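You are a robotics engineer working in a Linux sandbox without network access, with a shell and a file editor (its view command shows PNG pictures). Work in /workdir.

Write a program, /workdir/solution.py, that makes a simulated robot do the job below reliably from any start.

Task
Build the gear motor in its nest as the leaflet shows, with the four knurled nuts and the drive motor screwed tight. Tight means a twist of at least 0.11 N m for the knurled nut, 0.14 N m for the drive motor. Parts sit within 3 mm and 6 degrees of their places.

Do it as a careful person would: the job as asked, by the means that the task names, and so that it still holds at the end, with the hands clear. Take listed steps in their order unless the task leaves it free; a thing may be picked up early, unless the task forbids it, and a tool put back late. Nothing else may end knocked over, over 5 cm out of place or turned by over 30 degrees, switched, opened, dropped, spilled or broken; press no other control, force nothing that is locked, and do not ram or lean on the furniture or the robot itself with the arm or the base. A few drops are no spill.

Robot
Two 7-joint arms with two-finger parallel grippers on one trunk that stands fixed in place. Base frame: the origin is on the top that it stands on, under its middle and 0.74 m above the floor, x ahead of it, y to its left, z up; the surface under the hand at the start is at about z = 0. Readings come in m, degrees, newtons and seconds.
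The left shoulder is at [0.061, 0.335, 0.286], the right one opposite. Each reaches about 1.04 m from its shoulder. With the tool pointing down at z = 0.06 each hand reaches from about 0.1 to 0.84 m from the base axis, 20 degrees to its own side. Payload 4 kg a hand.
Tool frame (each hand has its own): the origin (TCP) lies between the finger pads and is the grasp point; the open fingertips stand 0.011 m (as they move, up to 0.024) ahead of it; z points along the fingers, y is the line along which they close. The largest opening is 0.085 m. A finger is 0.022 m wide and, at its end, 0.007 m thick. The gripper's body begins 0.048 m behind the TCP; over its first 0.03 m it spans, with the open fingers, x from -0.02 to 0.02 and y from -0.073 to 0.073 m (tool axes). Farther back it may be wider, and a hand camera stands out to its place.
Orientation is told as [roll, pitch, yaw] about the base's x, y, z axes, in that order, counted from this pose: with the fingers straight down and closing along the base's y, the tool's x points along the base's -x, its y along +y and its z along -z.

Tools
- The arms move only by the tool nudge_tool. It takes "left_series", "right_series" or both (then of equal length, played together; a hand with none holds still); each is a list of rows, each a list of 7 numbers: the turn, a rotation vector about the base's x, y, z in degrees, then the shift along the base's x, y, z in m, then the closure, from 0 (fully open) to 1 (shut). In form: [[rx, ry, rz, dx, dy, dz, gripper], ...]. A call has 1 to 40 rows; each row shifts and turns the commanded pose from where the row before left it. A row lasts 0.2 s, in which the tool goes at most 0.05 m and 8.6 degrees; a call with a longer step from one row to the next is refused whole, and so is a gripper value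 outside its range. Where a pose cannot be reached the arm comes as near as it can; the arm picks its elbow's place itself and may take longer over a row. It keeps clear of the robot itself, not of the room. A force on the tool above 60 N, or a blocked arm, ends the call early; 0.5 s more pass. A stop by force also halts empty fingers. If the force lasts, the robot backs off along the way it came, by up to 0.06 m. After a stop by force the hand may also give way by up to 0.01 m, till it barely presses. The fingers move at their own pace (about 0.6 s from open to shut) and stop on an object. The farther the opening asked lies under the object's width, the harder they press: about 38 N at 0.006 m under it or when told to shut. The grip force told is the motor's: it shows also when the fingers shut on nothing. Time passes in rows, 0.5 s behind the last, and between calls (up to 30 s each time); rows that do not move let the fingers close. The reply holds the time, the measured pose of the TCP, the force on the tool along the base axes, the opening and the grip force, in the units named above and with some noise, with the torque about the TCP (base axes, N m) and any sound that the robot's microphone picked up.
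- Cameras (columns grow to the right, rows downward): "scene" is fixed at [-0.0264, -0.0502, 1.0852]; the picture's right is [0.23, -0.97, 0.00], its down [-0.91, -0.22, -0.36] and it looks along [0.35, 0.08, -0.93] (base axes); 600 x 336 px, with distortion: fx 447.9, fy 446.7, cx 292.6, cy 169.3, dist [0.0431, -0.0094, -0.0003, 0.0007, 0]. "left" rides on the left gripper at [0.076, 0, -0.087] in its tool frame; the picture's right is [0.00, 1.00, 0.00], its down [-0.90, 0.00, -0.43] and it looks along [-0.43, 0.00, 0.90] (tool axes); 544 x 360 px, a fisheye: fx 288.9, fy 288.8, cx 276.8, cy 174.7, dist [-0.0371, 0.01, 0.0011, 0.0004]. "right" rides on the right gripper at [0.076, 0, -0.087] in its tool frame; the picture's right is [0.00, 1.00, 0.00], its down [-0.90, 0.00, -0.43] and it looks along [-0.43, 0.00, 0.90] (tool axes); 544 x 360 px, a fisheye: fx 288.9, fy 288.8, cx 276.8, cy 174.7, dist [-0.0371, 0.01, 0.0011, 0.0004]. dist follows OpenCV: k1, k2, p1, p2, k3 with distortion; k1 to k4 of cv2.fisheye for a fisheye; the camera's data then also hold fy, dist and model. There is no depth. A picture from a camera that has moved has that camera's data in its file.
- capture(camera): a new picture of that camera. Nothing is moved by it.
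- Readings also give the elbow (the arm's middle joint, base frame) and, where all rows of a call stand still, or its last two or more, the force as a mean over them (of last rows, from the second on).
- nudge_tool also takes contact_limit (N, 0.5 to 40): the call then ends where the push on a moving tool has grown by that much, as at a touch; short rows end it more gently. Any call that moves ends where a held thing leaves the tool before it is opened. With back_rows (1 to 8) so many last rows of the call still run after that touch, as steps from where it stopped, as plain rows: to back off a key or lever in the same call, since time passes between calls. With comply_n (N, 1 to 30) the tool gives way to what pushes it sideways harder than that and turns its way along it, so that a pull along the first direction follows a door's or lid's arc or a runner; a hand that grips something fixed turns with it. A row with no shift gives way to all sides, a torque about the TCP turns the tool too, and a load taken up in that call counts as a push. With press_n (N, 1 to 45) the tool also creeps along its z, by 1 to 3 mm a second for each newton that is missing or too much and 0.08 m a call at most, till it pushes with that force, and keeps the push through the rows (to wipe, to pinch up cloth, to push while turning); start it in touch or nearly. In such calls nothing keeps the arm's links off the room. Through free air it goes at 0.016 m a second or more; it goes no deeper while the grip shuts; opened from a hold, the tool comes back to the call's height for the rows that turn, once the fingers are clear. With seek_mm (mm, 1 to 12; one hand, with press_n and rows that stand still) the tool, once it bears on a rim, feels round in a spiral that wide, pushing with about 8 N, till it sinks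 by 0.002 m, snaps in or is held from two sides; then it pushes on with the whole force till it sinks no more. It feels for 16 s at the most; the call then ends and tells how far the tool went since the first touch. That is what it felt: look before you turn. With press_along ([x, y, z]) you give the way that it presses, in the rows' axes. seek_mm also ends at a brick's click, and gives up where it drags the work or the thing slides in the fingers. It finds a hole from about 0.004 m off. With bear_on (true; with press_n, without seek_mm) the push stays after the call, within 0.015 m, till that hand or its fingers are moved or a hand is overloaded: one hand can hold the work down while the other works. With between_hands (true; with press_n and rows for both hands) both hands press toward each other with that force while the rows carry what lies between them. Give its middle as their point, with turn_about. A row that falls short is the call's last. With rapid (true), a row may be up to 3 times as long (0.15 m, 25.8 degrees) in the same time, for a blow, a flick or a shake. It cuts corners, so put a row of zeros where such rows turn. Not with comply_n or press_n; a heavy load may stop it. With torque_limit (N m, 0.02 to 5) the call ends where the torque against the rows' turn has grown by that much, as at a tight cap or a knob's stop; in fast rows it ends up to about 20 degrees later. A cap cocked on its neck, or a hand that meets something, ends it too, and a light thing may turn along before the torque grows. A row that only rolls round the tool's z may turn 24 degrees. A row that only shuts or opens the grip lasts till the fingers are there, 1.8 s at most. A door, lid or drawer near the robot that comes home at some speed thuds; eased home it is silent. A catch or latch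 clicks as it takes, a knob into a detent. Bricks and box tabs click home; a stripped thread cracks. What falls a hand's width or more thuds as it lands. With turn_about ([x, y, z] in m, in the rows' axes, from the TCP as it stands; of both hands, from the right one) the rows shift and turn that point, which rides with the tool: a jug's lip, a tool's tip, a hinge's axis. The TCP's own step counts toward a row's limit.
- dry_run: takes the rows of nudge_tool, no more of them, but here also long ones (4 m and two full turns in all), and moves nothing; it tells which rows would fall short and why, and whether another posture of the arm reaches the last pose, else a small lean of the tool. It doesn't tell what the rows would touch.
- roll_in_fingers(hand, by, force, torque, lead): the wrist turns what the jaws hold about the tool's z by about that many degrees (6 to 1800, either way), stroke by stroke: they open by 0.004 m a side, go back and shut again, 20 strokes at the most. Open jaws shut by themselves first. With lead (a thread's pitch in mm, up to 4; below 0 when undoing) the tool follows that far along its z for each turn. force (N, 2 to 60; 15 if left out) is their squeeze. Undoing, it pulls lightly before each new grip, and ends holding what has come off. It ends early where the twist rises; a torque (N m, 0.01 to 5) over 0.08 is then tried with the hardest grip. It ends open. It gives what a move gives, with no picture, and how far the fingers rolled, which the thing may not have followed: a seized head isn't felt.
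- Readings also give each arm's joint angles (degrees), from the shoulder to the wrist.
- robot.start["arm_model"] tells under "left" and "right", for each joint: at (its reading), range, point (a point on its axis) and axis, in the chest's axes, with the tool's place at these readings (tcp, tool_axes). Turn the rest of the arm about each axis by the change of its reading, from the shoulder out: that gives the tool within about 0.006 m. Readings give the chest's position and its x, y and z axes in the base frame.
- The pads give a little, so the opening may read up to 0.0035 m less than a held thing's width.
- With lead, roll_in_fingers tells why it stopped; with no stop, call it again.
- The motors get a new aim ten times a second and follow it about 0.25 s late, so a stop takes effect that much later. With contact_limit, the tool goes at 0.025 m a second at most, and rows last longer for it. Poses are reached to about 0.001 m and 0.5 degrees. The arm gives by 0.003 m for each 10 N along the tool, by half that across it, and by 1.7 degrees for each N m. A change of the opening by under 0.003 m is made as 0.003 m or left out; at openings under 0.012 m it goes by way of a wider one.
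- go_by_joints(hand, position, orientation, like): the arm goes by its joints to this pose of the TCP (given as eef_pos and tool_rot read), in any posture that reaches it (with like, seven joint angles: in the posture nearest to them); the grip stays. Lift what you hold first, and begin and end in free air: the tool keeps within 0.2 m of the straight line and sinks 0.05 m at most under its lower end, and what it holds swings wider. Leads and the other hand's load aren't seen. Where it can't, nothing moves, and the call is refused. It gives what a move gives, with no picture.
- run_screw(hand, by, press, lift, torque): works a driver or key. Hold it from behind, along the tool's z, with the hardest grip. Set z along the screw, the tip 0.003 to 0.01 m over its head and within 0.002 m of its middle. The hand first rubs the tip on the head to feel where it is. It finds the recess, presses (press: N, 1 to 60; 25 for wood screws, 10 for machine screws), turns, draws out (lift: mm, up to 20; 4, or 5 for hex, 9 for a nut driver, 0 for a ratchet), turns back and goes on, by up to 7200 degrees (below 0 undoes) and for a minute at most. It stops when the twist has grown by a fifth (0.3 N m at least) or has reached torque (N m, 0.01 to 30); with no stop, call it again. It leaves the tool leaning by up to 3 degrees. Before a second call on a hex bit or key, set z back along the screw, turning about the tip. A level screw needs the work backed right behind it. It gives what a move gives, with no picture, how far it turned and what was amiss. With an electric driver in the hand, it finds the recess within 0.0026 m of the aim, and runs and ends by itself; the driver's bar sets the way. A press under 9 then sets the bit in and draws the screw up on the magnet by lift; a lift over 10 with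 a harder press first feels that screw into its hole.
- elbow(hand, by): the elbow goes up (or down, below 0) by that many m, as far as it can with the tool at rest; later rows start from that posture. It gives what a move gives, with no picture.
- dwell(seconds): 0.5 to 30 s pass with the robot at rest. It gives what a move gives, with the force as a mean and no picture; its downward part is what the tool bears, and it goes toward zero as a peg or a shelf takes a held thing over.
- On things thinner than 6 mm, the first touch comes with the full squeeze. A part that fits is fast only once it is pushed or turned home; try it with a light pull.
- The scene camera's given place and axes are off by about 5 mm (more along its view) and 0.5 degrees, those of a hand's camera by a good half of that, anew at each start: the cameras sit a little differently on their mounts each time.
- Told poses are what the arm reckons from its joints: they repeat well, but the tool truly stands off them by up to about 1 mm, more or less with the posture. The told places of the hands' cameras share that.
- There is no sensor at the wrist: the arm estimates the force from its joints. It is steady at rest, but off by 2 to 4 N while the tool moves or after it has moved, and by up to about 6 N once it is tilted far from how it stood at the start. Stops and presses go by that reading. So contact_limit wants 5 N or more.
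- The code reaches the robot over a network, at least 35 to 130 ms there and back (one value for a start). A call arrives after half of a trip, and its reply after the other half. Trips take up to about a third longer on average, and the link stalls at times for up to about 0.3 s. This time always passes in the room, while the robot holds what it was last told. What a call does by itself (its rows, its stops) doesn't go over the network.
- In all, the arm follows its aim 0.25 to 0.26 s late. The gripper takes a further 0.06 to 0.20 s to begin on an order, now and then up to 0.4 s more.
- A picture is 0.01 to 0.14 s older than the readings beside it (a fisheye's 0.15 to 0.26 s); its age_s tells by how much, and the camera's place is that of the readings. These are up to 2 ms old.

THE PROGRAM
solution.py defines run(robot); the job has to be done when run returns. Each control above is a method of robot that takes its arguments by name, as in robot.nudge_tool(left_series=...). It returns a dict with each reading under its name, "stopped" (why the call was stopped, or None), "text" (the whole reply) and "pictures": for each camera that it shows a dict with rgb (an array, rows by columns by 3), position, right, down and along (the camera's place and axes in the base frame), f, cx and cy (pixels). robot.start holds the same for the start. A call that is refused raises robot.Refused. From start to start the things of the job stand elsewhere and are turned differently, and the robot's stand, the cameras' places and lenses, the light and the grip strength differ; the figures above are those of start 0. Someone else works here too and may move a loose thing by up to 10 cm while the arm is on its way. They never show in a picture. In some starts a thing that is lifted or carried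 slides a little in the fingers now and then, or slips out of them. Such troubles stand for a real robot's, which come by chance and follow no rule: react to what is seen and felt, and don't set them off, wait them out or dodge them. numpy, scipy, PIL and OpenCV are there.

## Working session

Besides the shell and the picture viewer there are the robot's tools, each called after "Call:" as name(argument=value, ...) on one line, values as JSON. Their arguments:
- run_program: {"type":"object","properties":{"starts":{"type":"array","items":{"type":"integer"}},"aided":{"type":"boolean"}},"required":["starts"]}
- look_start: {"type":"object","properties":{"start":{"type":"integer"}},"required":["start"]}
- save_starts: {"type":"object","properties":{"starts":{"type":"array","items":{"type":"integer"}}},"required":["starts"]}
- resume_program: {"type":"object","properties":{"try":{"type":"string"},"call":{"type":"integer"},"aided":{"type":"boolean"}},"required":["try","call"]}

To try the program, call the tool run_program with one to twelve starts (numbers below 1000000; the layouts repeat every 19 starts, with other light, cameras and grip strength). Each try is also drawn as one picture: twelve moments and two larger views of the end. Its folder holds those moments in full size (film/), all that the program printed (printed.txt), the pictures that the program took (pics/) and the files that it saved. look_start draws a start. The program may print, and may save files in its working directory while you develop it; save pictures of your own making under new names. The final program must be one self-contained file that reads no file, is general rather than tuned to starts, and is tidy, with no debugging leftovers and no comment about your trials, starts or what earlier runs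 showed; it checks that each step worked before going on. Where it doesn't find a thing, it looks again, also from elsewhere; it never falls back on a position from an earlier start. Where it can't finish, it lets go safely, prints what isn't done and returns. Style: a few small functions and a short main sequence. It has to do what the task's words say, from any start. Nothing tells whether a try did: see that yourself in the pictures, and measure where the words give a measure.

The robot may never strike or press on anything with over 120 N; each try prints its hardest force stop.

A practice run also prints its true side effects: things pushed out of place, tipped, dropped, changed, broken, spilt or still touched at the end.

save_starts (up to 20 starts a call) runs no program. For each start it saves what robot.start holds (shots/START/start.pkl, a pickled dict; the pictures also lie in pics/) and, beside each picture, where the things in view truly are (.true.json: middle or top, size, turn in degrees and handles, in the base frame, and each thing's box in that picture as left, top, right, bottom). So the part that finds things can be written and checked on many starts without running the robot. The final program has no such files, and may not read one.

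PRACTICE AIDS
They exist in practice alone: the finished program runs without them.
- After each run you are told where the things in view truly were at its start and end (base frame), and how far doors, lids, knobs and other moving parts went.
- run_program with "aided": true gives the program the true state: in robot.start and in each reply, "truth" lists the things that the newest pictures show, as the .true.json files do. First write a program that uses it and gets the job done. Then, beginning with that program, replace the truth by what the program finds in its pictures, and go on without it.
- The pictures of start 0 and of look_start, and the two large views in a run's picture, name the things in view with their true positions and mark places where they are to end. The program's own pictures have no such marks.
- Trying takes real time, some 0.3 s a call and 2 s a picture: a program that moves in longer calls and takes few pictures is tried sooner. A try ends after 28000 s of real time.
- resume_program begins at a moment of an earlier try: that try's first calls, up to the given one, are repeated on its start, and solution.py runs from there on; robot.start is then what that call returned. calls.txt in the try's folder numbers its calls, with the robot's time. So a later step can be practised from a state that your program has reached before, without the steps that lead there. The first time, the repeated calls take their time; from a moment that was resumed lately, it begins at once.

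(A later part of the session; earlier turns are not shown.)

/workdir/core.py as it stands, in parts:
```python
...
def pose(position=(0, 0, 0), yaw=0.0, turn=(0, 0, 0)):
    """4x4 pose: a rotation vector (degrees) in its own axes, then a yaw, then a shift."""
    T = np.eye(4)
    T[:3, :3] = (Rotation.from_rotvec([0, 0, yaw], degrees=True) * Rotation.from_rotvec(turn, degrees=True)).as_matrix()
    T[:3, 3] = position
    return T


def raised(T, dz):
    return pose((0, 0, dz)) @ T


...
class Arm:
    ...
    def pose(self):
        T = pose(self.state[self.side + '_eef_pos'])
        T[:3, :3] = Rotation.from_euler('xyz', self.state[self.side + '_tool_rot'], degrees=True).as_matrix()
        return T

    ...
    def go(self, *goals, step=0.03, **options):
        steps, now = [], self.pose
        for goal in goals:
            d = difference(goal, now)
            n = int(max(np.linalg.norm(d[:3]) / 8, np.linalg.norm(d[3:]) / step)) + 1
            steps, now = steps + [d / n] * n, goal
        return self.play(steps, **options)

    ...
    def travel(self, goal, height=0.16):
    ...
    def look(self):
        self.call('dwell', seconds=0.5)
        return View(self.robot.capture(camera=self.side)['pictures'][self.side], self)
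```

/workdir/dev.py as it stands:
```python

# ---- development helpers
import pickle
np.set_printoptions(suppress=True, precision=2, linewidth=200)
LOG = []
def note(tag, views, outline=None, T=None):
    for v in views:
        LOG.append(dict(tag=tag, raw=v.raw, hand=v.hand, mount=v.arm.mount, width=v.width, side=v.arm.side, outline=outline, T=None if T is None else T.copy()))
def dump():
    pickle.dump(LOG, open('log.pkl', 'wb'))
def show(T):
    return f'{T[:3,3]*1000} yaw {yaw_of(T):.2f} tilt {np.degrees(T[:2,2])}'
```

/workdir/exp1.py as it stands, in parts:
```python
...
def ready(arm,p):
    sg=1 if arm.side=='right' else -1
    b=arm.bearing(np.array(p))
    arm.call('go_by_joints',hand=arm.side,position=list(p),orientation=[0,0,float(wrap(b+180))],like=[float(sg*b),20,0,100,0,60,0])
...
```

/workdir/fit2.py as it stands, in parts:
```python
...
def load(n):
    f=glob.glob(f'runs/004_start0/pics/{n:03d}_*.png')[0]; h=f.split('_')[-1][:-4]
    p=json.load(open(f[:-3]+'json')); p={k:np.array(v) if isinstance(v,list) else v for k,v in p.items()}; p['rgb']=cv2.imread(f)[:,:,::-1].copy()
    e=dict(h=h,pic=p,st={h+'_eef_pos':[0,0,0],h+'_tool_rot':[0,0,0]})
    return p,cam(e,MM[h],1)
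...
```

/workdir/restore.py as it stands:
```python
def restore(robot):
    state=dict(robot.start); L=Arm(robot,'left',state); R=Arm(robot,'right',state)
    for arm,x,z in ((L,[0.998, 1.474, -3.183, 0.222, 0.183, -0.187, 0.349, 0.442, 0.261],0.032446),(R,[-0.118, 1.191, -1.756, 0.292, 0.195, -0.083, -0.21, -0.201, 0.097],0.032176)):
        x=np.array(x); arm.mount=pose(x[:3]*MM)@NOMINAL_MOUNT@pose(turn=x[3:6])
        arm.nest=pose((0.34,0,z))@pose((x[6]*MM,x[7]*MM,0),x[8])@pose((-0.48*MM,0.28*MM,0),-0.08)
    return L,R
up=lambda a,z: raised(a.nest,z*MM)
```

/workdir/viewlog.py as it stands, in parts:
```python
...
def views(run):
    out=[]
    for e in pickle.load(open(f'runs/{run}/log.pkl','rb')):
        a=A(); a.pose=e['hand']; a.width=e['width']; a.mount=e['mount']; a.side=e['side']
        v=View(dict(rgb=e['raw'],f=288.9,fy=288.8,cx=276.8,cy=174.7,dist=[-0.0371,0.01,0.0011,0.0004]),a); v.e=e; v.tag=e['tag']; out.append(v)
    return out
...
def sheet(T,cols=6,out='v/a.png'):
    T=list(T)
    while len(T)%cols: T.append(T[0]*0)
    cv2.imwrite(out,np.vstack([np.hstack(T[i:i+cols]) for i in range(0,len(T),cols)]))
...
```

```bash
cd /workdir; cat > s.py <<'EOF'
import pickle,numpy as np
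for i in range(19):
    s=pickle.load(open(f'shots/{i}/start.pkl','rb'))
    print(i,*[(np.round(s[k+'_eef_pos'],2).tolist(),round(s[k+'_tool_rot'][2]),round(s[k+'_joint angles'][6]),round(s['arm_model'][k]['axis'][6][2]),np.round(s['arm_model'][k]['point'][0],3).tolist()[:2]) for k in ('left','right')])
EOF
python s.py
cat > r.py <<'EOF'
import time
def run(robot):
  try:
    t0=time.time()
    state=dict(robot.start); L=Arm(robot,'left',state); R=Arm(robot,'right',state)
    def spot(arm,r,b,z,twist=0,tilt=0):
        b=b*(-1 if arm.side=='left' else 1)
        return pose((*(arm.shoulder+r*np.array([np.cos(np.radians(b)),np.sin(np.radians(b))])),z),b+180+twist,(0,tilt,0))
    for a in (L,R):
        a.go(raised(a.pose,0.35-a.pose[2,3]),step=0.045)
    for a in (L,R):
        ready(a,[float(c) for c in spot(a,0.3,-35,0.35)[:3,3]])
    note('x',[]); sc=robot.capture(camera='scene')
    for a in (L,R):
        for r,b,tilt in [(0.24,-35,0),(0.22,15,0),(0.24,65,0),(0.42,55,0),(0.42,25,0),(0.42,-10,0),(0.45,-5,25),(0.48,30,25)]:
            s=a.travel(spot(a,r,b,0.31,0,tilt),0.31); v=a.look(); note('survey',[v])
        a.travel(spot(a,0.3,-35,0.31),0.31)
    print('real',t0,time.time()-t0)
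  finally: dump()
EOF
cat core.py dev.py exp1.py restore.py r.py > solution.py
```

```text
0 ([0.45, 0.11, 0.26], 0, 138, -1, [0.06, 0.33]) ([0.52, -0.37, 0.29], 0, -150, 1, [0.06, -0.33])
1 ([0.48, 0.4, 0.32], 0, -161, -1, [0.06, 0.33]) ([0.37, -0.04, 0.34], 0, 136, 1, [0.06, -0.33])
2 ([0.48, 0.25, 0.27], 0, 160, -1, [0.06, 0.33]) ([0.42, -0.18, 0.26], 0, 141, 1, [0.06, -0.33])
3 ([0.45, 0.44, 0.35], 0, -146, -1, [0.06, 0.33]) ([0.38, -0.01, 0.29], 0, 134, 1, [0.06, -0.33])
4 ([0.45, 0.11, 0.32], 0, 140, -1, [0.06, 0.33]) ([0.4, -0.22, 0.3], 0, 143, 1, [0.06, -0.33])
5 ([0.41, 0.21, 0.33], 0, 130, -1, [0.06, 0.33]) ([0.43, -0.18, 0.34], 0, 144, 1, [0.06, -0.33])
6 ([0.46, 0.45, 0.29], 0, -142, -1, [0.06, 0.33]) ([0.37, 0.04, 0.35], 0, 131, 1, [0.06, -0.33])
7 ([0.43, 0.16, 0.34], 0, 147, -1, [0.06, 0.33]) ([0.44, -0.12, 0.29], 0, 140, 1, [0.06, -0.33])
8 ([0.45, 0.1, 0.27], 0, 138, -1, [0.06, 0.33]) ([0.5, -0.22, 0.25], 0, 139, 1, [0.06, -0.33])
9 ([0.35, 0.3, 0.36], 0, 136, -1, [0.06, 0.33]) ([0.37, -0.04, 0.32], 0, 135, 1, [0.06, -0.33])
10 ([0.54, 0.07, 0.32], 0, 142, -1, [0.06, 0.33]) ([0.44, -0.32, 0.26], 0, 132, 1, [0.06, -0.33])
11 ([0.45, 0.11, 0.28], 0, 140, -1, [0.06, 0.33]) ([0.48, -0.26, 0.33], 0, 141, 1, [0.06, -0.33])
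12 ([0.42, 0.18, 0.34], 0, 152, -1, [0.06, 0.33]) ([0.44, -0.12, 0.3], 0, 138, 1, [0.06, -0.33])
13 ([0.41, 0.2, 0.28], 0, 151, -1, [0.06, 0.33]) ([0.5, -0.22, 0.29], 0, 140, 1, [0.06, -0.33])
14 ([0.42, 0.19, 0.31], 0, 151, -1, [0.06, 0.33]) ([0.43, -0.15, 0.25], 0, 139, 1, [0.06, -0.33])
15 ([0.48, 0.25, 0.27], 0, 157, -1, [0.06, 0.33]) ([0.5, -0.21, 0.29], 0, 140, 1, [0.06, -0.33])
16 ([0.42, 0.19, 0.32], 0, 148, -1, [0.06, 0.33]) ([0.44, -0.13, 0.34], 0, 143, 1, [0.06, -0.33])
17 ([0.46, 0.28, 0.35], 0, 146, -1, [0.06, 0.33]) ([0.44, -0.13, 0.32], 0, 141, 1, [0.06, -0.33])
18 ([0.45, 0.45, 0.31], 0, -144, -1, [0.06, 0.33]) ([0.38, -0.02, 0.32], 0, 135, 1, [0.06, -0.33])
```

Call:
run_program(starts=[0,1,2,3,4,5,6,7,8,9,10,11])

```text
start 0: the program ran to its end; ended at 91 s after 55 calls; force stops 0; side effects: none; picture: runs/020_start0/film.png
truly, at the start (base frame, m): output flange middle [0.24, 0.224, 0.036], turned -173.0 degrees; bronze bush middle [0.384, 0.192, 0.009], turned 31.0 degrees; output carrier middle [0.249, 0.065, 0.027], turned -43.0 degrees; black carrier middle [0.4, -0.215, 0.049], turned -92.0 degrees; brass planet gear middle [0.378, 0.245, 0.005], turned 144.0 degrees; brass planet gear middle [0.32, -0.141, 0.005], turned 169.0 degrees; brass planet gear middle [0.25, 0.136, 0.005], turned -12.0 degrees; white planet gear middle [0.38, 0.078, 0.005], turned -46.0 degrees; white planet gear middle [0.353, -0.272, 0.005], turned 84.0 degrees; white planet gear middle [0.188, -0.28, 0.005], turned -100.0 degrees; grey ring gear middle [0.305, 0.426, 0.012], turned -25.0 degrees; black ring gear middle [0.247, -0.348, 0.008], turned -36.0 degrees; motor plate middle [0.505, -0.27, 0.006], turned -43.0 degrees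; knurled nut middle [0.36, -0.456, 0.007], turned -91.0 degrees; knurled nut middle [0.415, -0.09, 0.007], turned -4.0 degrees; knurled nut middle [0.182, -0.158, 0.007], turned -150.0 degrees
truly, at the end (base frame, m): output flange middle [0.24, 0.224, 0.036], turned -173.0 degrees; bronze bush middle [0.384, 0.192, 0.009], turned 31.0 degrees; output carrier middle [0.249, 0.065, 0.027], turned -43.0 degrees; black carrier middle [0.4, -0.215, 0.049], turned -92.0 degrees; brass planet gear middle [0.378, 0.245, 0.005], turned 144.0 degrees; brass planet gear middle [0.32, -0.141, 0.005], turned 169.0 degrees; brass planet gear middle [0.25, 0.136, 0.005], turned -12.0 degrees; white planet gear middle [0.38, 0.078, 0.005], turned -46.0 degrees; white planet gear middle [0.353, -0.272, 0.005], turned 84.0 degrees; white planet gear middle [0.188, -0.28, 0.005], turned -100.0 degrees; grey ring gear middle [0.305, 0.426, 0.012], turned -25.0 degrees; black ring gear middle [0.247, -0.348, 0.008], turned -36.0 degrees; motor plate middle [0.505, -0.27, 0.006], turned -43.0 degrees; knurled nut middle [0.36, -0.456, 0.007], turned -91.0 degrees; knurled nut middle [0.415, -0.09, 0.007], turned -4.0 degrees; knurled nut middle [0.182, -0.158, 0.007], turned -150.0 degrees
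real 1798665756.3743165 78.37335896492004

start 1: the program ran to its end; ended at 90 s after 55 calls; force stops 0; side effects: none; picture: runs/020_start1/film.png
truly, at the start (base frame, m): output flange middle [0.127, 0.228, 0.036], turned 48.0 degrees; bronze bush middle [0.436, 0.238, 0.009], turned 100.0 degrees; output carrier middle [0.268, -0.117, 0.027], turned -65.0 degrees; black carrier middle [0.4, -0.015, 0.049], turned -92.0 degrees; brass planet gear middle [0.176, 0.297, 0.005], turned -60.0 degrees; brass planet gear middle [0.106, 0.428, 0.005], turned -172.0 degrees; brass planet gear middle [0.219, 0.152, 0.005], turned 30.0 degrees; white planet gear middle [0.274, 0.15, 0.005], turned 45.0 degrees; white planet gear middle [0.4, -0.156, 0.005], turned 89.0 degrees; white planet gear middle [0.313, 0.004, 0.005], turned -141.0 degrees; grey ring gear middle [0.396, 0.316, 0.012], turned 25.0 degrees; black ring gear middle [0.51, -0.055, 0.008], turned -123.0 degrees; motor plate middle [0.028, -0.15, 0.006], turned 8.0 degrees; knurled nut middle [0.255, 0.227, 0.007], turned 68.0 degrees; knurled nut middle [0.451, 0.168, 0.007], turned -119.0 degrees; knurled nut middle [0.331, -0.074, 0.007], turned -63.0 degrees
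truly, at the end (base frame, m): output flange middle [0.127, 0.228, 0.036], turned 48.0 degrees; bronze bush middle [0.436, 0.238, 0.009], turned 100.0 degrees; output carrier middle [0.268, -0.117, 0.027], turned -65.0 degrees; black carrier middle [0.4, -0.015, 0.049], turned -92.0 degrees; brass planet gear middle [0.176, 0.297, 0.005], turned -60.0 degrees; brass planet gear middle [0.106, 0.428, 0.005], turned -172.0 degrees; brass planet gear middle [0.219, 0.152, 0.005], turned 30.0 degrees; white planet gear middle [0.274, 0.15, 0.005], turned 45.0 degrees; white planet gear middle [0.4, -0.156, 0.005], turned 89.0 degrees; white planet gear middle [0.313, 0.004, 0.005], turned -141.0 degrees; grey ring gear middle [0.396, 0.316, 0.012], turned 25.0 degrees; black ring gear middle [0.51, -0.055, 0.008], turned -123.0 degrees; motor plate middle [0.028, -0.15, 0.006], turned 8.0 degrees; knurled nut middle [0.255, 0.227, 0.007], turned 68.0 degrees; knurled nut middle [0.451, 0.168, 0.007], turned -119.0 degrees; knurled nut middle [0.331, -0.074, 0.007], turned -63.0 degrees
real 1798665756.3847127 80.21811056137085

start 2: the program ran to its end; ended at 95 s after 55 calls; force stops 0; side effects: none; picture: runs/020_start2/film.png
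truly, at the start (base frame, m): output flange middle [0.443, 0.362, 0.036], turned -162.0 degrees; bronze bush middle [0.231, 0.4, 0.009], turned 116.0 degrees; output carrier middle [0.115, -0.157, 0.027], turned -15.0 degrees; black carrier middle [0.4, -0.115, 0.049], turned -92.0 degrees; brass planet gear middle [0.165, 0.162, 0.005], turned 28.0 degrees; brass planet gear middle [0.231, 0.103, 0.005], turned -94.0 degrees; brass planet gear middle [0.377, 0.379, 0.005], turned -59.0 degrees; white planet gear middle [0.223, 0.283, 0.005], turned 49.0 degrees; white planet gear middle [0.505, 0.062, 0.005], turned -41.0 degrees; white planet gear middle [0.217, -0.243, 0.005], turned 85.0 degrees; grey ring gear middle [0.466, 0.176, 0.012], turned -58.0 degrees; black ring gear middle [0.254, -0.116, 0.008], turned -170.0 degrees; motor plate middle [0.487, -0.123, 0.006], turned 86.0 degrees; knurled nut middle [0.361, -0.25, 0.007], turned 151.0 degrees; knurled nut middle [0.36, 0.004, 0.007], turned 50.0 degrees; knurled nut middle [0.279, -0.209, 0.007], turned -80.0 degrees
truly, at the end (base frame, m): output flange middle [0.443, 0.362, 0.036], turned -162.0 degrees; bronze bush middle [0.231, 0.4, 0.009], turned 116.0 degrees; output carrier middle [0.115, -0.157, 0.027], turned -15.0 degrees; black carrier middle [0.4, -0.115, 0.049], turned -92.0 degrees; brass planet gear middle [0.165, 0.162, 0.005], turned 28.0 degrees; brass planet gear middle [0.231, 0.103, 0.005], turned -94.0 degrees; brass planet gear middle [0.377, 0.379, 0.005], turned -59.0 degrees; white planet gear middle [0.223, 0.283, 0.005], turned 49.0 degrees; white planet gear middle [0.505, 0.062, 0.005], turned -41.0 degrees; white planet gear middle [0.217, -0.243, 0.005],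 turned 85.0 degrees; grey ring gear middle [0.466, 0.176, 0.012], turned -58.0 degrees; black ring gear middle [0.254, -0.116, 0.008], turned -170.0 degrees; motor plate middle [0.487, -0.123, 0.006], turned 86.0 degrees; knurled nut middle [0.361, -0.25, 0.007], turned 151.0 degrees; knurled nut middle [0.36, 0.004, 0.007], turned 50.0 degrees; knurled nut middle [0.279, -0.209, 0.007], turned -80.0 degrees
real 1798665715.4018016 81.86323285102844

start 3: the program ran to its end; ended at 89 s after 55 calls; force stops 0; side effects: none; picture: runs/020_start3/film.png
truly, at the start (base frame, m): output flange middle [0.117, 0.23, 0.036], turned 84.0 degrees; bronze bush middle [0.518, 0.223, 0.009], turned -24.0 degrees; output carrier middle [0.236, 0.115, 0.027], turned -115.0 degrees; black carrier middle [0.4, -0.015, 0.049], turned -92.0 degrees; brass planet gear middle [0.186, 0.191, 0.005], turned 132.0 degrees; brass planet gear middle [0.281, 0.25, 0.005], turned 156.0 degrees; brass planet gear middle [0.202, 0.443, 0.005], turned 34.0 degrees; white planet gear middle [0.148, 0.022, 0.005], turned -85.0 degrees; white planet gear middle [0.348, 0.089, 0.005], turned -169.0 degrees; white planet gear middle [0.31, -0.008, 0.005], turned 66.0 degrees; grey ring gear middle [0.455, 0.32, 0.012], turned -86.0 degrees; black ring gear middle [0.274, -0.249, 0.008], turned 96.0 degrees; motor plate middle [0.356, -0.172, 0.006], turned -161.0 degrees; knurled nut middle [0.493, -0.186, 0.007], turned 164.0 degrees; knurled nut middle [0.068, -0.086, 0.007], turned -18.0 degrees; knurled nut middle [0.186, 0.1, 0.007], turned -80.0 degrees
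truly, at the end (base frame, m): output flange middle [0.117, 0.23, 0.036], turned 84.0 degrees; bronze bush middle [0.518, 0.223, 0.009], turned -24.0 degrees; output carrier middle [0.236, 0.115, 0.027], turned -115.0 degrees; black carrier middle [0.4, -0.015, 0.049], turned -92.0 degrees; brass planet gear middle [0.186, 0.191, 0.005], turned 132.0 degrees; brass planet gear middle [0.281, 0.25, 0.005], turned 156.0 degrees; brass planet gear middle [0.202, 0.443, 0.005], turned 34.0 degrees; white planet gear middle [0.148, 0.022, 0.005], turned -85.0 degrees; white planet gear middle [0.348, 0.089, 0.005], turned -169.0 degrees; white planet gear middle [0.31, -0.008, 0.005], turned 66.0 degrees; grey ring gear middle [0.455, 0.32, 0.012], turned -86.0 degrees; black ring gear middle [0.274, -0.249, 0.008], turned 96.0 degrees; motor plate middle [0.356, -0.172, 0.006], turned -161.0 degrees; knurled nut middle [0.493, -0.186, 0.007], turned 164.0 degrees; knurled nut middle [0.068, -0.086, 0.007], turned -18.0 degrees; knurled nut middle [0.186, 0.1, 0.007], turned -80.0 degrees
real 1798665733.194583 83.20942091941833

start 4: the program ran to its end; ended at 94 s after 55 calls; force stops 0; side effects: none; picture: runs/020_start4/film.png
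truly, at the start (base frame, m): output flange middle [0.359, 0.307, 0.036], turned -69.0 degrees; bronze bush middle [0.209, 0.176, 0.009], turned -21.0 degrees; output carrier middle [0.243, -0.257, 0.027], turned 23.0 degrees; black carrier middle [0.4, -0.215, 0.049], turned -92.0 degrees; brass planet gear middle [0.256, 0.018, 0.005], turned -43.0 degrees; brass planet gear middle [0.068, 0.25, 0.005], turned -158.0 degrees; brass planet gear middle [0.215, 0.405, 0.005], turned 118.0 degrees; white planet gear middle [0.228, -0.32, 0.005], turned 137.0 degrees; white planet gear middle [0.447, -0.262, 0.005], turned 66.0 degrees; white planet gear middle [0.352, -0.149, 0.005], turned -154.0 degrees; grey ring gear middle [0.357, 0.156, 0.012], turned -15.0 degrees; black ring gear middle [0.285, -0.102, 0.008], turned -79.0 degrees; motor plate middle [0.435, 0.002, 0.006], turned -107.0 degrees; knurled nut middle [0.131, -0.286, 0.007], turned -66.0 degrees; knurled nut middle [0.308, -0.289, 0.007], turned 72.0 degrees; knurled nut middle [0.54, -0.171, 0.007], turned 22.0 degrees
truly, at the end (base frame, m): output flange middle [0.359, 0.307, 0.036], turned -69.0 degrees; bronze bush middle [0.209, 0.176, 0.009], turned -21.0 degrees; output carrier middle [0.243, -0.257, 0.027], turned 23.0 degrees; black carrier middle [0.4, -0.215, 0.049], turned -92.0 degrees; brass planet gear middle [0.256, 0.018, 0.005], turned -43.0 degrees; brass planet gear middle [0.068, 0.25, 0.005], turned -158.0 degrees; brass planet gear middle [0.215, 0.405, 0.005], turned 118.0 degrees; white planet gear middle [0.228, -0.32, 0.005], turned 137.0 degrees; white planet gear middle [0.447, -0.262, 0.005], turned 66.0 degrees; white planet gear middle [0.352, -0.149,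 0.005], turned -154.0 degrees; grey ring gear middle [0.357, 0.156, 0.012], turned -15.0 degrees; black ring gear middle [0.285, -0.102, 0.008], turned -79.0 degrees; motor plate middle [0.435, 0.002, 0.006], turned -107.0 degrees; knurled nut middle [0.131, -0.286, 0.007], turned -66.0 degrees; knurled nut middle [0.308, -0.289, 0.007], turned 72.0 degrees; knurled nut middle [0.54, -0.171, 0.007], turned 22.0 degrees
real 1798665715.1619878 80.28371953964233

start 5: the program ran to its end; ended at 91 s after 55 calls; force stops 0; side effects: none; picture: runs/020_start5/film.png
truly, at the start (base frame, m): output flange middle [0.314, 0.298, 0.036], turned 86.0 degrees; bronze bush middle [0.326, 0.113, 0.009], turned 101.0 degrees; output carrier middle [0.209, -0.005, 0.027], turned 30.0 degrees; black carrier middle [0.4, -0.215, 0.049], turned -92.0 degrees; brass planet gear middle [0.433, 0.135, 0.005], turned 36.0 degrees; brass planet gear middle [0.345, 0.073, 0.005], turned 144.0 degrees; brass planet gear middle [0.193, 0.377, 0.005], turned -79.0 degrees; white planet gear middle [0.373, -0.071, 0.005], turned -3.0 degrees; white planet gear middle [0.213, -0.175, 0.005], turned 69.0 degrees; white planet gear middle [0.258, -0.079, 0.005], turned -136.0 degrees; grey ring gear middle [0.087, 0.154, 0.012], turned 134.0 degrees; black ring gear middle [0.206, -0.265, 0.008], turned -35.0 degrees; motor plate middle [0.125, -0.012, 0.006], turned -173.0 degrees; knurled nut middle [0.454, -0.335, 0.007], turned 90.0 degrees; knurled nut middle [0.362, -0.311, 0.007], turned 106.0 degrees; knurled nut middle [0.326, -0.186, 0.007], turned -140.0 degrees
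truly, at the end (base frame, m): output flange middle [0.314, 0.298, 0.036], turned 86.0 degrees; bronze bush middle [0.326, 0.113, 0.009], turned 101.0 degrees; output carrier middle [0.209, -0.005, 0.027], turned 30.0 degrees; black carrier middle [0.4, -0.215, 0.049], turned -92.0 degrees; brass planet gear middle [0.433, 0.135, 0.005], turned 36.0 degrees; brass planet gear middle [0.345, 0.073, 0.005], turned 144.0 degrees; brass planet gear middle [0.193, 0.377, 0.005], turned -79.0 degrees; white planet gear middle [0.373, -0.071, 0.005], turned -3.0 degrees; white planet gear middle [0.213, -0.175, 0.005], turned 69.0 degrees; white planet gear middle [0.258, -0.079, 0.005], turned -136.0 degrees; grey ring gear middle [0.087, 0.154, 0.012], turned 134.0 degrees; black ring gear middle [0.206, -0.265, 0.008], turned -35.0 degrees; motor plate middle [0.125, -0.012, 0.006], turned -173.0 degrees; knurled nut middle [0.454, -0.335, 0.007], turned 90.0 degrees; knurled nut middle [0.362, -0.311, 0.007], turned 106.0 degrees; knurled nut middle [0.326, -0.186, 0.007], turned -140.0 degrees
real 1798665731.5066755 81.72977066040039

start 6: the program ran to its end; ended at 91 s after 55 calls; force stops 0; side effects: none; picture: runs/020_start6/film.png
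truly, at the start (base frame, m): output flange middle [0.156, 0.299, 0.036], turned 94.0 degrees; bronze bush middle [0.201, 0.412, 0.009], turned 66.0 degrees; output carrier middle [0.164, -0.08, 0.027], turned 60.0 degrees; black carrier middle [0.35, -0.165, 0.049], turned -92.0 degrees; brass planet gear middle [0.406, 0.224, 0.005], turned -38.0 degrees; brass planet gear middle [0.381, 0.098, 0.005], turned 49.0 degrees; brass planet gear middle [0.012, 0.075, 0.005], turned 5.0 degrees; white planet gear middle [0.233, -0.339, 0.005], turned -39.0 degrees; white planet gear middle [0.399, 0.161, 0.005], turned 33.0 degrees; white planet gear middle [0.435, -0.285, 0.005], turned -39.0 degrees; grey ring gear middle [0.248, 0.151, 0.012], turned -84.0 degrees; black ring gear middle [0.166, -0.436, 0.008], turned 32.0 degrees; motor plate middle [0.129, 0.058, 0.006], turned 78.0 degrees; knurled nut middle [0.442, -0.183, 0.007], turned 22.0 degrees; knurled nut middle [0.426, -0.112, 0.007], turned -110.0 degrees; knurled nut middle [0.245, -0.229, 0.007], turned 128.0 degrees
truly, at the end (base frame, m): output flange middle [0.156, 0.299, 0.036], turned 94.0 degrees; bronze bush middle [0.201, 0.412, 0.009], turned 66.0 degrees; output carrier middle [0.164, -0.08, 0.027], turned 60.0 degrees; black carrier middle [0.35, -0.165, 0.049], turned -92.0 degrees; brass planet gear middle [0.406, 0.224, 0.005], turned -38.0 degrees; brass planet gear middle [0.381, 0.098, 0.005], turned 49.0 degrees; brass planet gear middle [0.012, 0.075, 0.005], turned 5.0 degrees; white planet gear middle [0.233, -0.339, 0.005], turned -39.0 degrees; white planet gear middle [0.399, 0.161, 0.005], turned 33.0 degrees; white planet gear middle [0.435, -0.285, 0.005], turned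 -39.0 degrees; grey ring gear middle [0.248, 0.151, 0.012], turned -84.0 degrees; black ring gear middle [0.166, -0.436, 0.008], turned 32.0 degrees; motor plate middle [0.129, 0.058, 0.006], turned 78.0 degrees; knurled nut middle [0.442, -0.183, 0.007], turned 22.0 degrees; knurled nut middle [0.426, -0.112, 0.007], turned -110.0 degrees; knurled nut middle [0.245, -0.229, 0.007], turned 128.0 degrees
real 1798665715.3489656 79.58786201477051

start 7: the program ran to its end; ended at 91 s after 55 calls; force stops 0; side effects: none; picture: runs/020_start7/film.png
truly, at the start (base frame, m): output flange middle [0.301, 0.429, 0.036], turned -61.0 degrees; bronze bush middle [0.254, 0.241, 0.009], turned -171.0 degrees; output carrier middle [0.23, 0.078, 0.027], turned -12.0 degrees; black carrier middle [0.4, -0.115, 0.049], turned -92.0 degrees; brass planet gear middle [0.31, 0.173, 0.005], turned 73.0 degrees; brass planet gear middle [0.203, 0.232, 0.005], turned -81.0 degrees; brass planet gear middle [0.398, 0.193, 0.005], turned 47.0 degrees; white planet gear middle [0.056, -0.224, 0.005], turned -78.0 degrees; white planet gear middle [0.245, -0.426, 0.005], turned -102.0 degrees; white planet gear middle [0.47, -0.047, 0.005], turned -160.0 degrees; grey ring gear middle [0.25, 0.303, 0.012], turned -78.0 degrees; black ring gear middle [0.303, -0.061, 0.008], turned -28.0 degrees; motor plate middle [0.147, 0.066, 0.006], turned -83.0 degrees; knurled nut middle [0.49, -0.279, 0.007], turned -43.0 degrees; knurled nut middle [0.271, -0.196, 0.007], turned -159.0 degrees; knurled nut middle [0.258, -0.249, 0.007], turned -37.0 degrees
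truly, at the end (base frame, m): output flange middle [0.301, 0.429, 0.036], turned -61.0 degrees; bronze bush middle [0.254, 0.241, 0.009], turned -171.0 degrees; output carrier middle [0.23, 0.078, 0.027], turned -12.0 degrees; black carrier middle [0.4, -0.115, 0.049], turned -92.0 degrees; brass planet gear middle [0.31, 0.173, 0.005], turned 73.0 degrees; brass planet gear middle [0.203, 0.232, 0.005], turned -81.0 degrees; brass planet gear middle [0.398, 0.193, 0.005], turned 47.0 degrees; white planet gear middle [0.056, -0.224, 0.005], turned -78.0 degrees; white planet gear middle [0.245, -0.426, 0.005], turned -102.0 degrees; white planet gear middle [0.47, -0.047, 0.005], turned -160.0 degrees; grey ring gear middle [0.25, 0.303, 0.012], turned -78.0 degrees; black ring gear middle [0.303, -0.061, 0.008], turned -28.0 degrees; motor plate middle [0.147, 0.066, 0.006], turned -83.0 degrees; knurled nut middle [0.49, -0.279, 0.007], turned -43.0 degrees; knurled nut middle [0.271, -0.196, 0.007], turned -159.0 degrees; knurled nut middle [0.258, -0.249, 0.007], turned -37.0 degrees
real 1798665732.8483386 84.09364604949951

start 8: the program ran to its end; ended at 85 s after 55 calls; force stops 0; side effects: none; picture: runs/020_start8/film.png
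truly, at the start (base frame, m): output flange middle [0.183, -0.248, 0.036], turned 105.0 degrees; bronze bush middle [0.409, -0.252, 0.009], turned 178.0 degrees; output carrier middle [0.768, -0.018, 0.027], turned -175.0 degrees; black carrier middle [0.665, 0.05, 0.049], turned -2.0 degrees; brass planet gear middle [0.356, -0.014, 0.005], turned 47.0 degrees; brass planet gear middle [0.299, 0.008, 0.005], turned -112.0 degrees; brass planet gear middle [0.345, -0.08, 0.005], turned 24.0 degrees; white planet gear middle [0.751, -0.082, 0.005], turned -106.0 degrees; white planet gear middle [0.546, 0.104, 0.005], turned -70.0 degrees; white planet gear middle [0.885, -0.124, 0.005], turned 146.0 degrees; grey ring gear middle [0.393, -0.137, 0.012], turned 9.0 degrees; black ring gear middle [0.509, -0.096, 0.008], turned 177.0 degrees; motor plate middle [0.671, -0.097, 0.006], turned -8.0 degrees; knurled nut middle [0.867, -0.217, 0.007], turned 39.0 degrees; knurled nut middle [0.651, 0.11, 0.007], turned -49.0 degrees; knurled nut middle [0.652, -0.199, 0.007], turned 83.0 degrees
truly, at the end (base frame, m): output flange middle [0.183, -0.248, 0.036], turned 105.0 degrees; bronze bush middle [0.409, -0.252, 0.009], turned 178.0 degrees; output carrier middle [0.768, -0.018, 0.027], turned -175.0 degrees; black carrier middle [0.665, 0.05, 0.049], turned -2.0 degrees; brass planet gear middle [0.356, -0.014, 0.005], turned 47.0 degrees; brass planet gear middle [0.299, 0.008, 0.005], turned -112.0 degrees; brass planet gear middle [0.345, -0.08, 0.005], turned 24.0 degrees; white planet gear middle [0.751, -0.082, 0.005], turned -106.0 degrees; white planet gear middle [0.546, 0.104, 0.005], turned -70.0 degrees; white planet gear middle [0.885, -0.124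, 0.005], turned 146.0 degrees; grey ring gear middle [0.393, -0.137, 0.012], turned 9.0 degrees; black ring gear middle [0.509, -0.096, 0.008], turned 177.0 degrees; motor plate middle [0.671, -0.097, 0.006], turned -8.0 degrees; knurled nut middle [0.867, -0.217, 0.007], turned 39.0 degrees; knurled nut middle [0.651, 0.11, 0.007], turned -49.0 degrees; knurled nut middle [0.652, -0.199, 0.007], turned 83.0 degrees
real 1798665730.5220227 80.44644141197205

start 9: the program ran to its end; ended at 91 s after 55 calls; force stops 0; side effects: none; picture: runs/020_start9/film.png
truly, at the start (base frame, m): output flange middle [0.361, 0.378, 0.036], turned -66.0 degrees; bronze bush middle [0.268, 0.415, 0.009], turned 78.0 degrees; output carrier middle [0.248, -0.305, 0.027], turned 3.0 degrees; black carrier middle [0.4, -0.115, 0.049], turned -92.0 degrees; brass planet gear middle [0.514, 0.295, 0.005], turned 116.0 degrees; brass planet gear middle [0.22, 0.232, 0.005], turned 53.0 degrees; brass planet gear middle [0.207, 0.342, 0.005], turned -74.0 degrees; white planet gear middle [0.373, -0.359, 0.005], turned -103.0 degrees; white planet gear middle [0.215, 0.132, 0.005], turned 125.0 degrees; white planet gear middle [0.526, 0.029, 0.005], turned 44.0 degrees; grey ring gear middle [0.489, 0.168, 0.012], turned 103.0 degrees; black ring gear middle [0.382, 0.239, 0.008], turned 37.0 degrees; motor plate middle [0.435, 0.054, 0.006], turned -119.0 degrees; knurled nut middle [0.185, -0.101, 0.007], turned -125.0 degrees; knurled nut middle [0.458, -0.228, 0.007], turned -109.0 degrees; knurled nut middle [0.332, -0.113, 0.007], turned -34.0 degrees
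truly, at the end (base frame, m): output flange middle [0.361, 0.378, 0.036], turned -66.0 degrees; bronze bush middle [0.268, 0.415, 0.009], turned 78.0 degrees; output carrier middle [0.248, -0.305, 0.027], turned 3.0 degrees; black carrier middle [0.4, -0.115, 0.049], turned -92.0 degrees; brass planet gear middle [0.514, 0.295, 0.005], turned 116.0 degrees; white planet gear middle [0.373, -0.359, 0.005], turned -103.0 degrees; white planet gear middle [0.215, 0.132, 0.005], turned 125.0 degrees; white planet gear middle [0.526, 0.029, 0.005], turned 44.0 degrees; grey ring gear middle [0.489, 0.168, 0.012], turned 103.0 degrees; black ring gear middle [0.382, 0.239, 0.008], turned 37.0 degrees; motor plate middle [0.435, 0.054, 0.006], turned -119.0 degrees; knurled nut middle [0.185, -0.101, 0.007], turned -125.0 degrees; knurled nut middle [0.458, -0.228, 0.007], turned -109.0 degrees; knurled nut middle [0.332, -0.113, 0.007], turned -34.0 degrees; knurled nut middle [0.286, -0.125, 0.007], turned 37.0 degrees; drive motor middle [0.4, -0.181, 0.056], turned 0.0 degrees
real 1798665715.4695385 78.28168487548828

start 10: the program ran to its end; ended at 92 s after 55 calls; force stops 0; side effects: none; picture: runs/020_start10/film.png
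truly, at the start (base frame, m): output flange middle [0.351, 0.262, 0.036], turned 103.0 degrees; bronze bush middle [0.16, 0.074, 0.009], turned 158.0 degrees; output carrier middle [0.38, -0.045, 0.035], turned -79.0 degrees; black carrier middle [0.4, -0.215, 0.049], turned -92.0 degrees; brass planet gear middle [0.084, 0.213, 0.005], turned 80.0 degrees; brass planet gear middle [0.567, 0.232, 0.005], turned -106.0 degrees; brass planet gear middle [0.233, 0.307, 0.005], turned -118.0 degrees; white planet gear middle [0.267, -0.202, 0.005], turned -10.0 degrees; white planet gear middle [0.368, -0.465, 0.005], turned -22.0 degrees; white planet gear middle [0.301, -0.151, 0.005], turned -37.0 degrees; grey ring gear middle [0.343, 0.169, 0.012], turned 9.0 degrees; black ring gear middle [0.268, -0.405, 0.008], turned -98.0 degrees; motor plate middle [0.215, -0.126, 0.006], turned -143.0 degrees; knurled nut middle [0.356, -0.251, 0.007], turned 119.0 degrees; knurled nut middle [0.251, -0.241, 0.007], turned 151.0 degrees; knurled nut middle [0.196, -0.34, 0.007], turned 45.0 degrees
truly, at the end (base frame, m): output flange middle [0.351, 0.262, 0.036], turned 103.0 degrees; bronze bush middle [0.16, 0.074, 0.009], turned 158.0 degrees; output carrier middle [0.38, -0.045, 0.035], turned -79.0 degrees; black carrier middle [0.4, -0.215, 0.049], turned -92.0 degrees; brass planet gear middle [0.084, 0.213, 0.005], turned 80.0 degrees; brass planet gear middle [0.567, 0.232, 0.005], turned -106.0 degrees; brass planet gear middle [0.233, 0.307, 0.005], turned -118.0 degrees; white planet gear middle [0.267, -0.202, 0.005], turned -10.0 degrees; white planet gear middle [0.368, -0.465, 0.005], turned -22.0 degrees; white planet gear middle [0.301, -0.151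, 0.005], turned -37.0 degrees; grey ring gear middle [0.343, 0.169, 0.012], turned 9.0 degrees; black ring gear middle [0.268, -0.405, 0.008], turned -98.0 degrees; motor plate middle [0.215, -0.126, 0.006], turned -143.0 degrees; knurled nut middle [0.356, -0.251, 0.007], turned 119.0 degrees; knurled nut middle [0.251, -0.241, 0.007], turned 151.0 degrees; knurled nut middle [0.196, -0.34, 0.007], turned 45.0 degrees
real 1798665753.9951363 78.14860010147095

start 11: the program ran to its end; ended at 90 s after 55 calls; force stops 0; side effects: none; picture: runs/020_start11/film.png
truly, at the start (base frame, m): output flange middle [0.136, -0.077, 0.036], turned -131.0 degrees; bronze bush middle [0.35, 0.203, 0.009], turned -95.0 degrees; output carrier middle [0.284, -0.327, 0.027], turned -25.0 degrees; black carrier middle [0.4, -0.165, 0.049], turned -92.0 degrees; brass planet gear middle [0.278, 0.278, 0.005], turned 14.0 degrees; brass planet gear middle [0.363, 0.38, 0.005], turned -135.0 degrees; brass planet gear middle [0.459, 0.3, 0.005], turned -37.0 degrees; white planet gear middle [0.19, 0.076, 0.005], turned 79.0 degrees; white planet gear middle [0.527, -0.151, 0.005], turned -16.0 degrees; white planet gear middle [0.201, -0.246, 0.005], turned 16.0 degrees; grey ring gear middle [0.156, 0.209, 0.012], turned -72.0 degrees; black ring gear middle [0.465, -0.041, 0.008], turned 101.0 degrees; motor plate middle [0.491, -0.318, 0.006], turned 167.0 degrees; knurled nut middle [0.331, -0.047, 0.007], turned 163.0 degrees; knurled nut middle [0.339, -0.242, 0.007], turned 111.0 degrees; knurled nut middle [0.103, -0.207, 0.007], turned -60.0 degrees
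truly, at the end (base frame, m): output flange middle [0.136, -0.077, 0.036], turned -131.0 degrees; bronze bush middle [0.35, 0.203, 0.009], turned -95.0 degrees; output carrier middle [0.284, -0.327, 0.027], turned -25.0 degrees; black carrier middle [0.4, -0.165, 0.049], turned -92.0 degrees; brass planet gear middle [0.278, 0.278, 0.005], turned 14.0 degrees; brass planet gear middle [0.363, 0.38, 0.005], turned -135.0 degrees; brass planet gear middle [0.459, 0.3, 0.005], turned -37.0 degrees; white planet gear middle [0.19, 0.076, 0.005], turned 79.0 degrees; white planet gear middle [0.527, -0.151, 0.005], turned -16.0 degrees; white planet gear middle [0.201, -0.246, 0.005], turned 16.0 degrees; grey ring gear middle [0.156, 0.209, 0.012], turned -72.0 degrees; black ring gear middle [0.465, -0.041, 0.008], turned 101.0 degrees; motor plate middle [0.491, -0.318, 0.006], turned 167.0 degrees; knurled nut middle [0.331, -0.047, 0.007], turned 163.0 degrees; knurled nut middle [0.339, -0.242, 0.007], turned 111.0 degrees; knurled nut middle [0.103, -0.207, 0.007], turned -60.0 degrees
real 1798665750.1260118 78.55557823181152
```

```bash
cd /workdir; grep -h real runs/0[23]*/printed.txt
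```

```text
real 1798665756.3743165 78.37335896492004
real 1798665756.3847127 80.21811056137085
real 1798665753.9951363 78.14860010147095
real 1798665750.1260118 78.55557823181152
real 1798665715.4018016 81.86323285102844
real 1798665733.194583 83.20942091941833
real 1798665715.1619878 80.28371953964233
real 1798665731.5066755 81.72977066040039
real 1798665715.3489656 79.58786201477051
real 1798665732.8483386 84.09364604949951
real 1798665730.5220227 80.44644141197205
real 1798665715.4695385 78.28168487548828
```

```bash
cd /workdir; cat > s.py <<'EOF'
from viewlog import *
V=views('020_start6')
sheet([cv2.resize(v.raw[:,:,::-1],None,fx=0.7,fy=0.7,interpolation=cv2.INTER_AREA) for v in V],4)
EOF
python s.py
```

```text
(no output)
```

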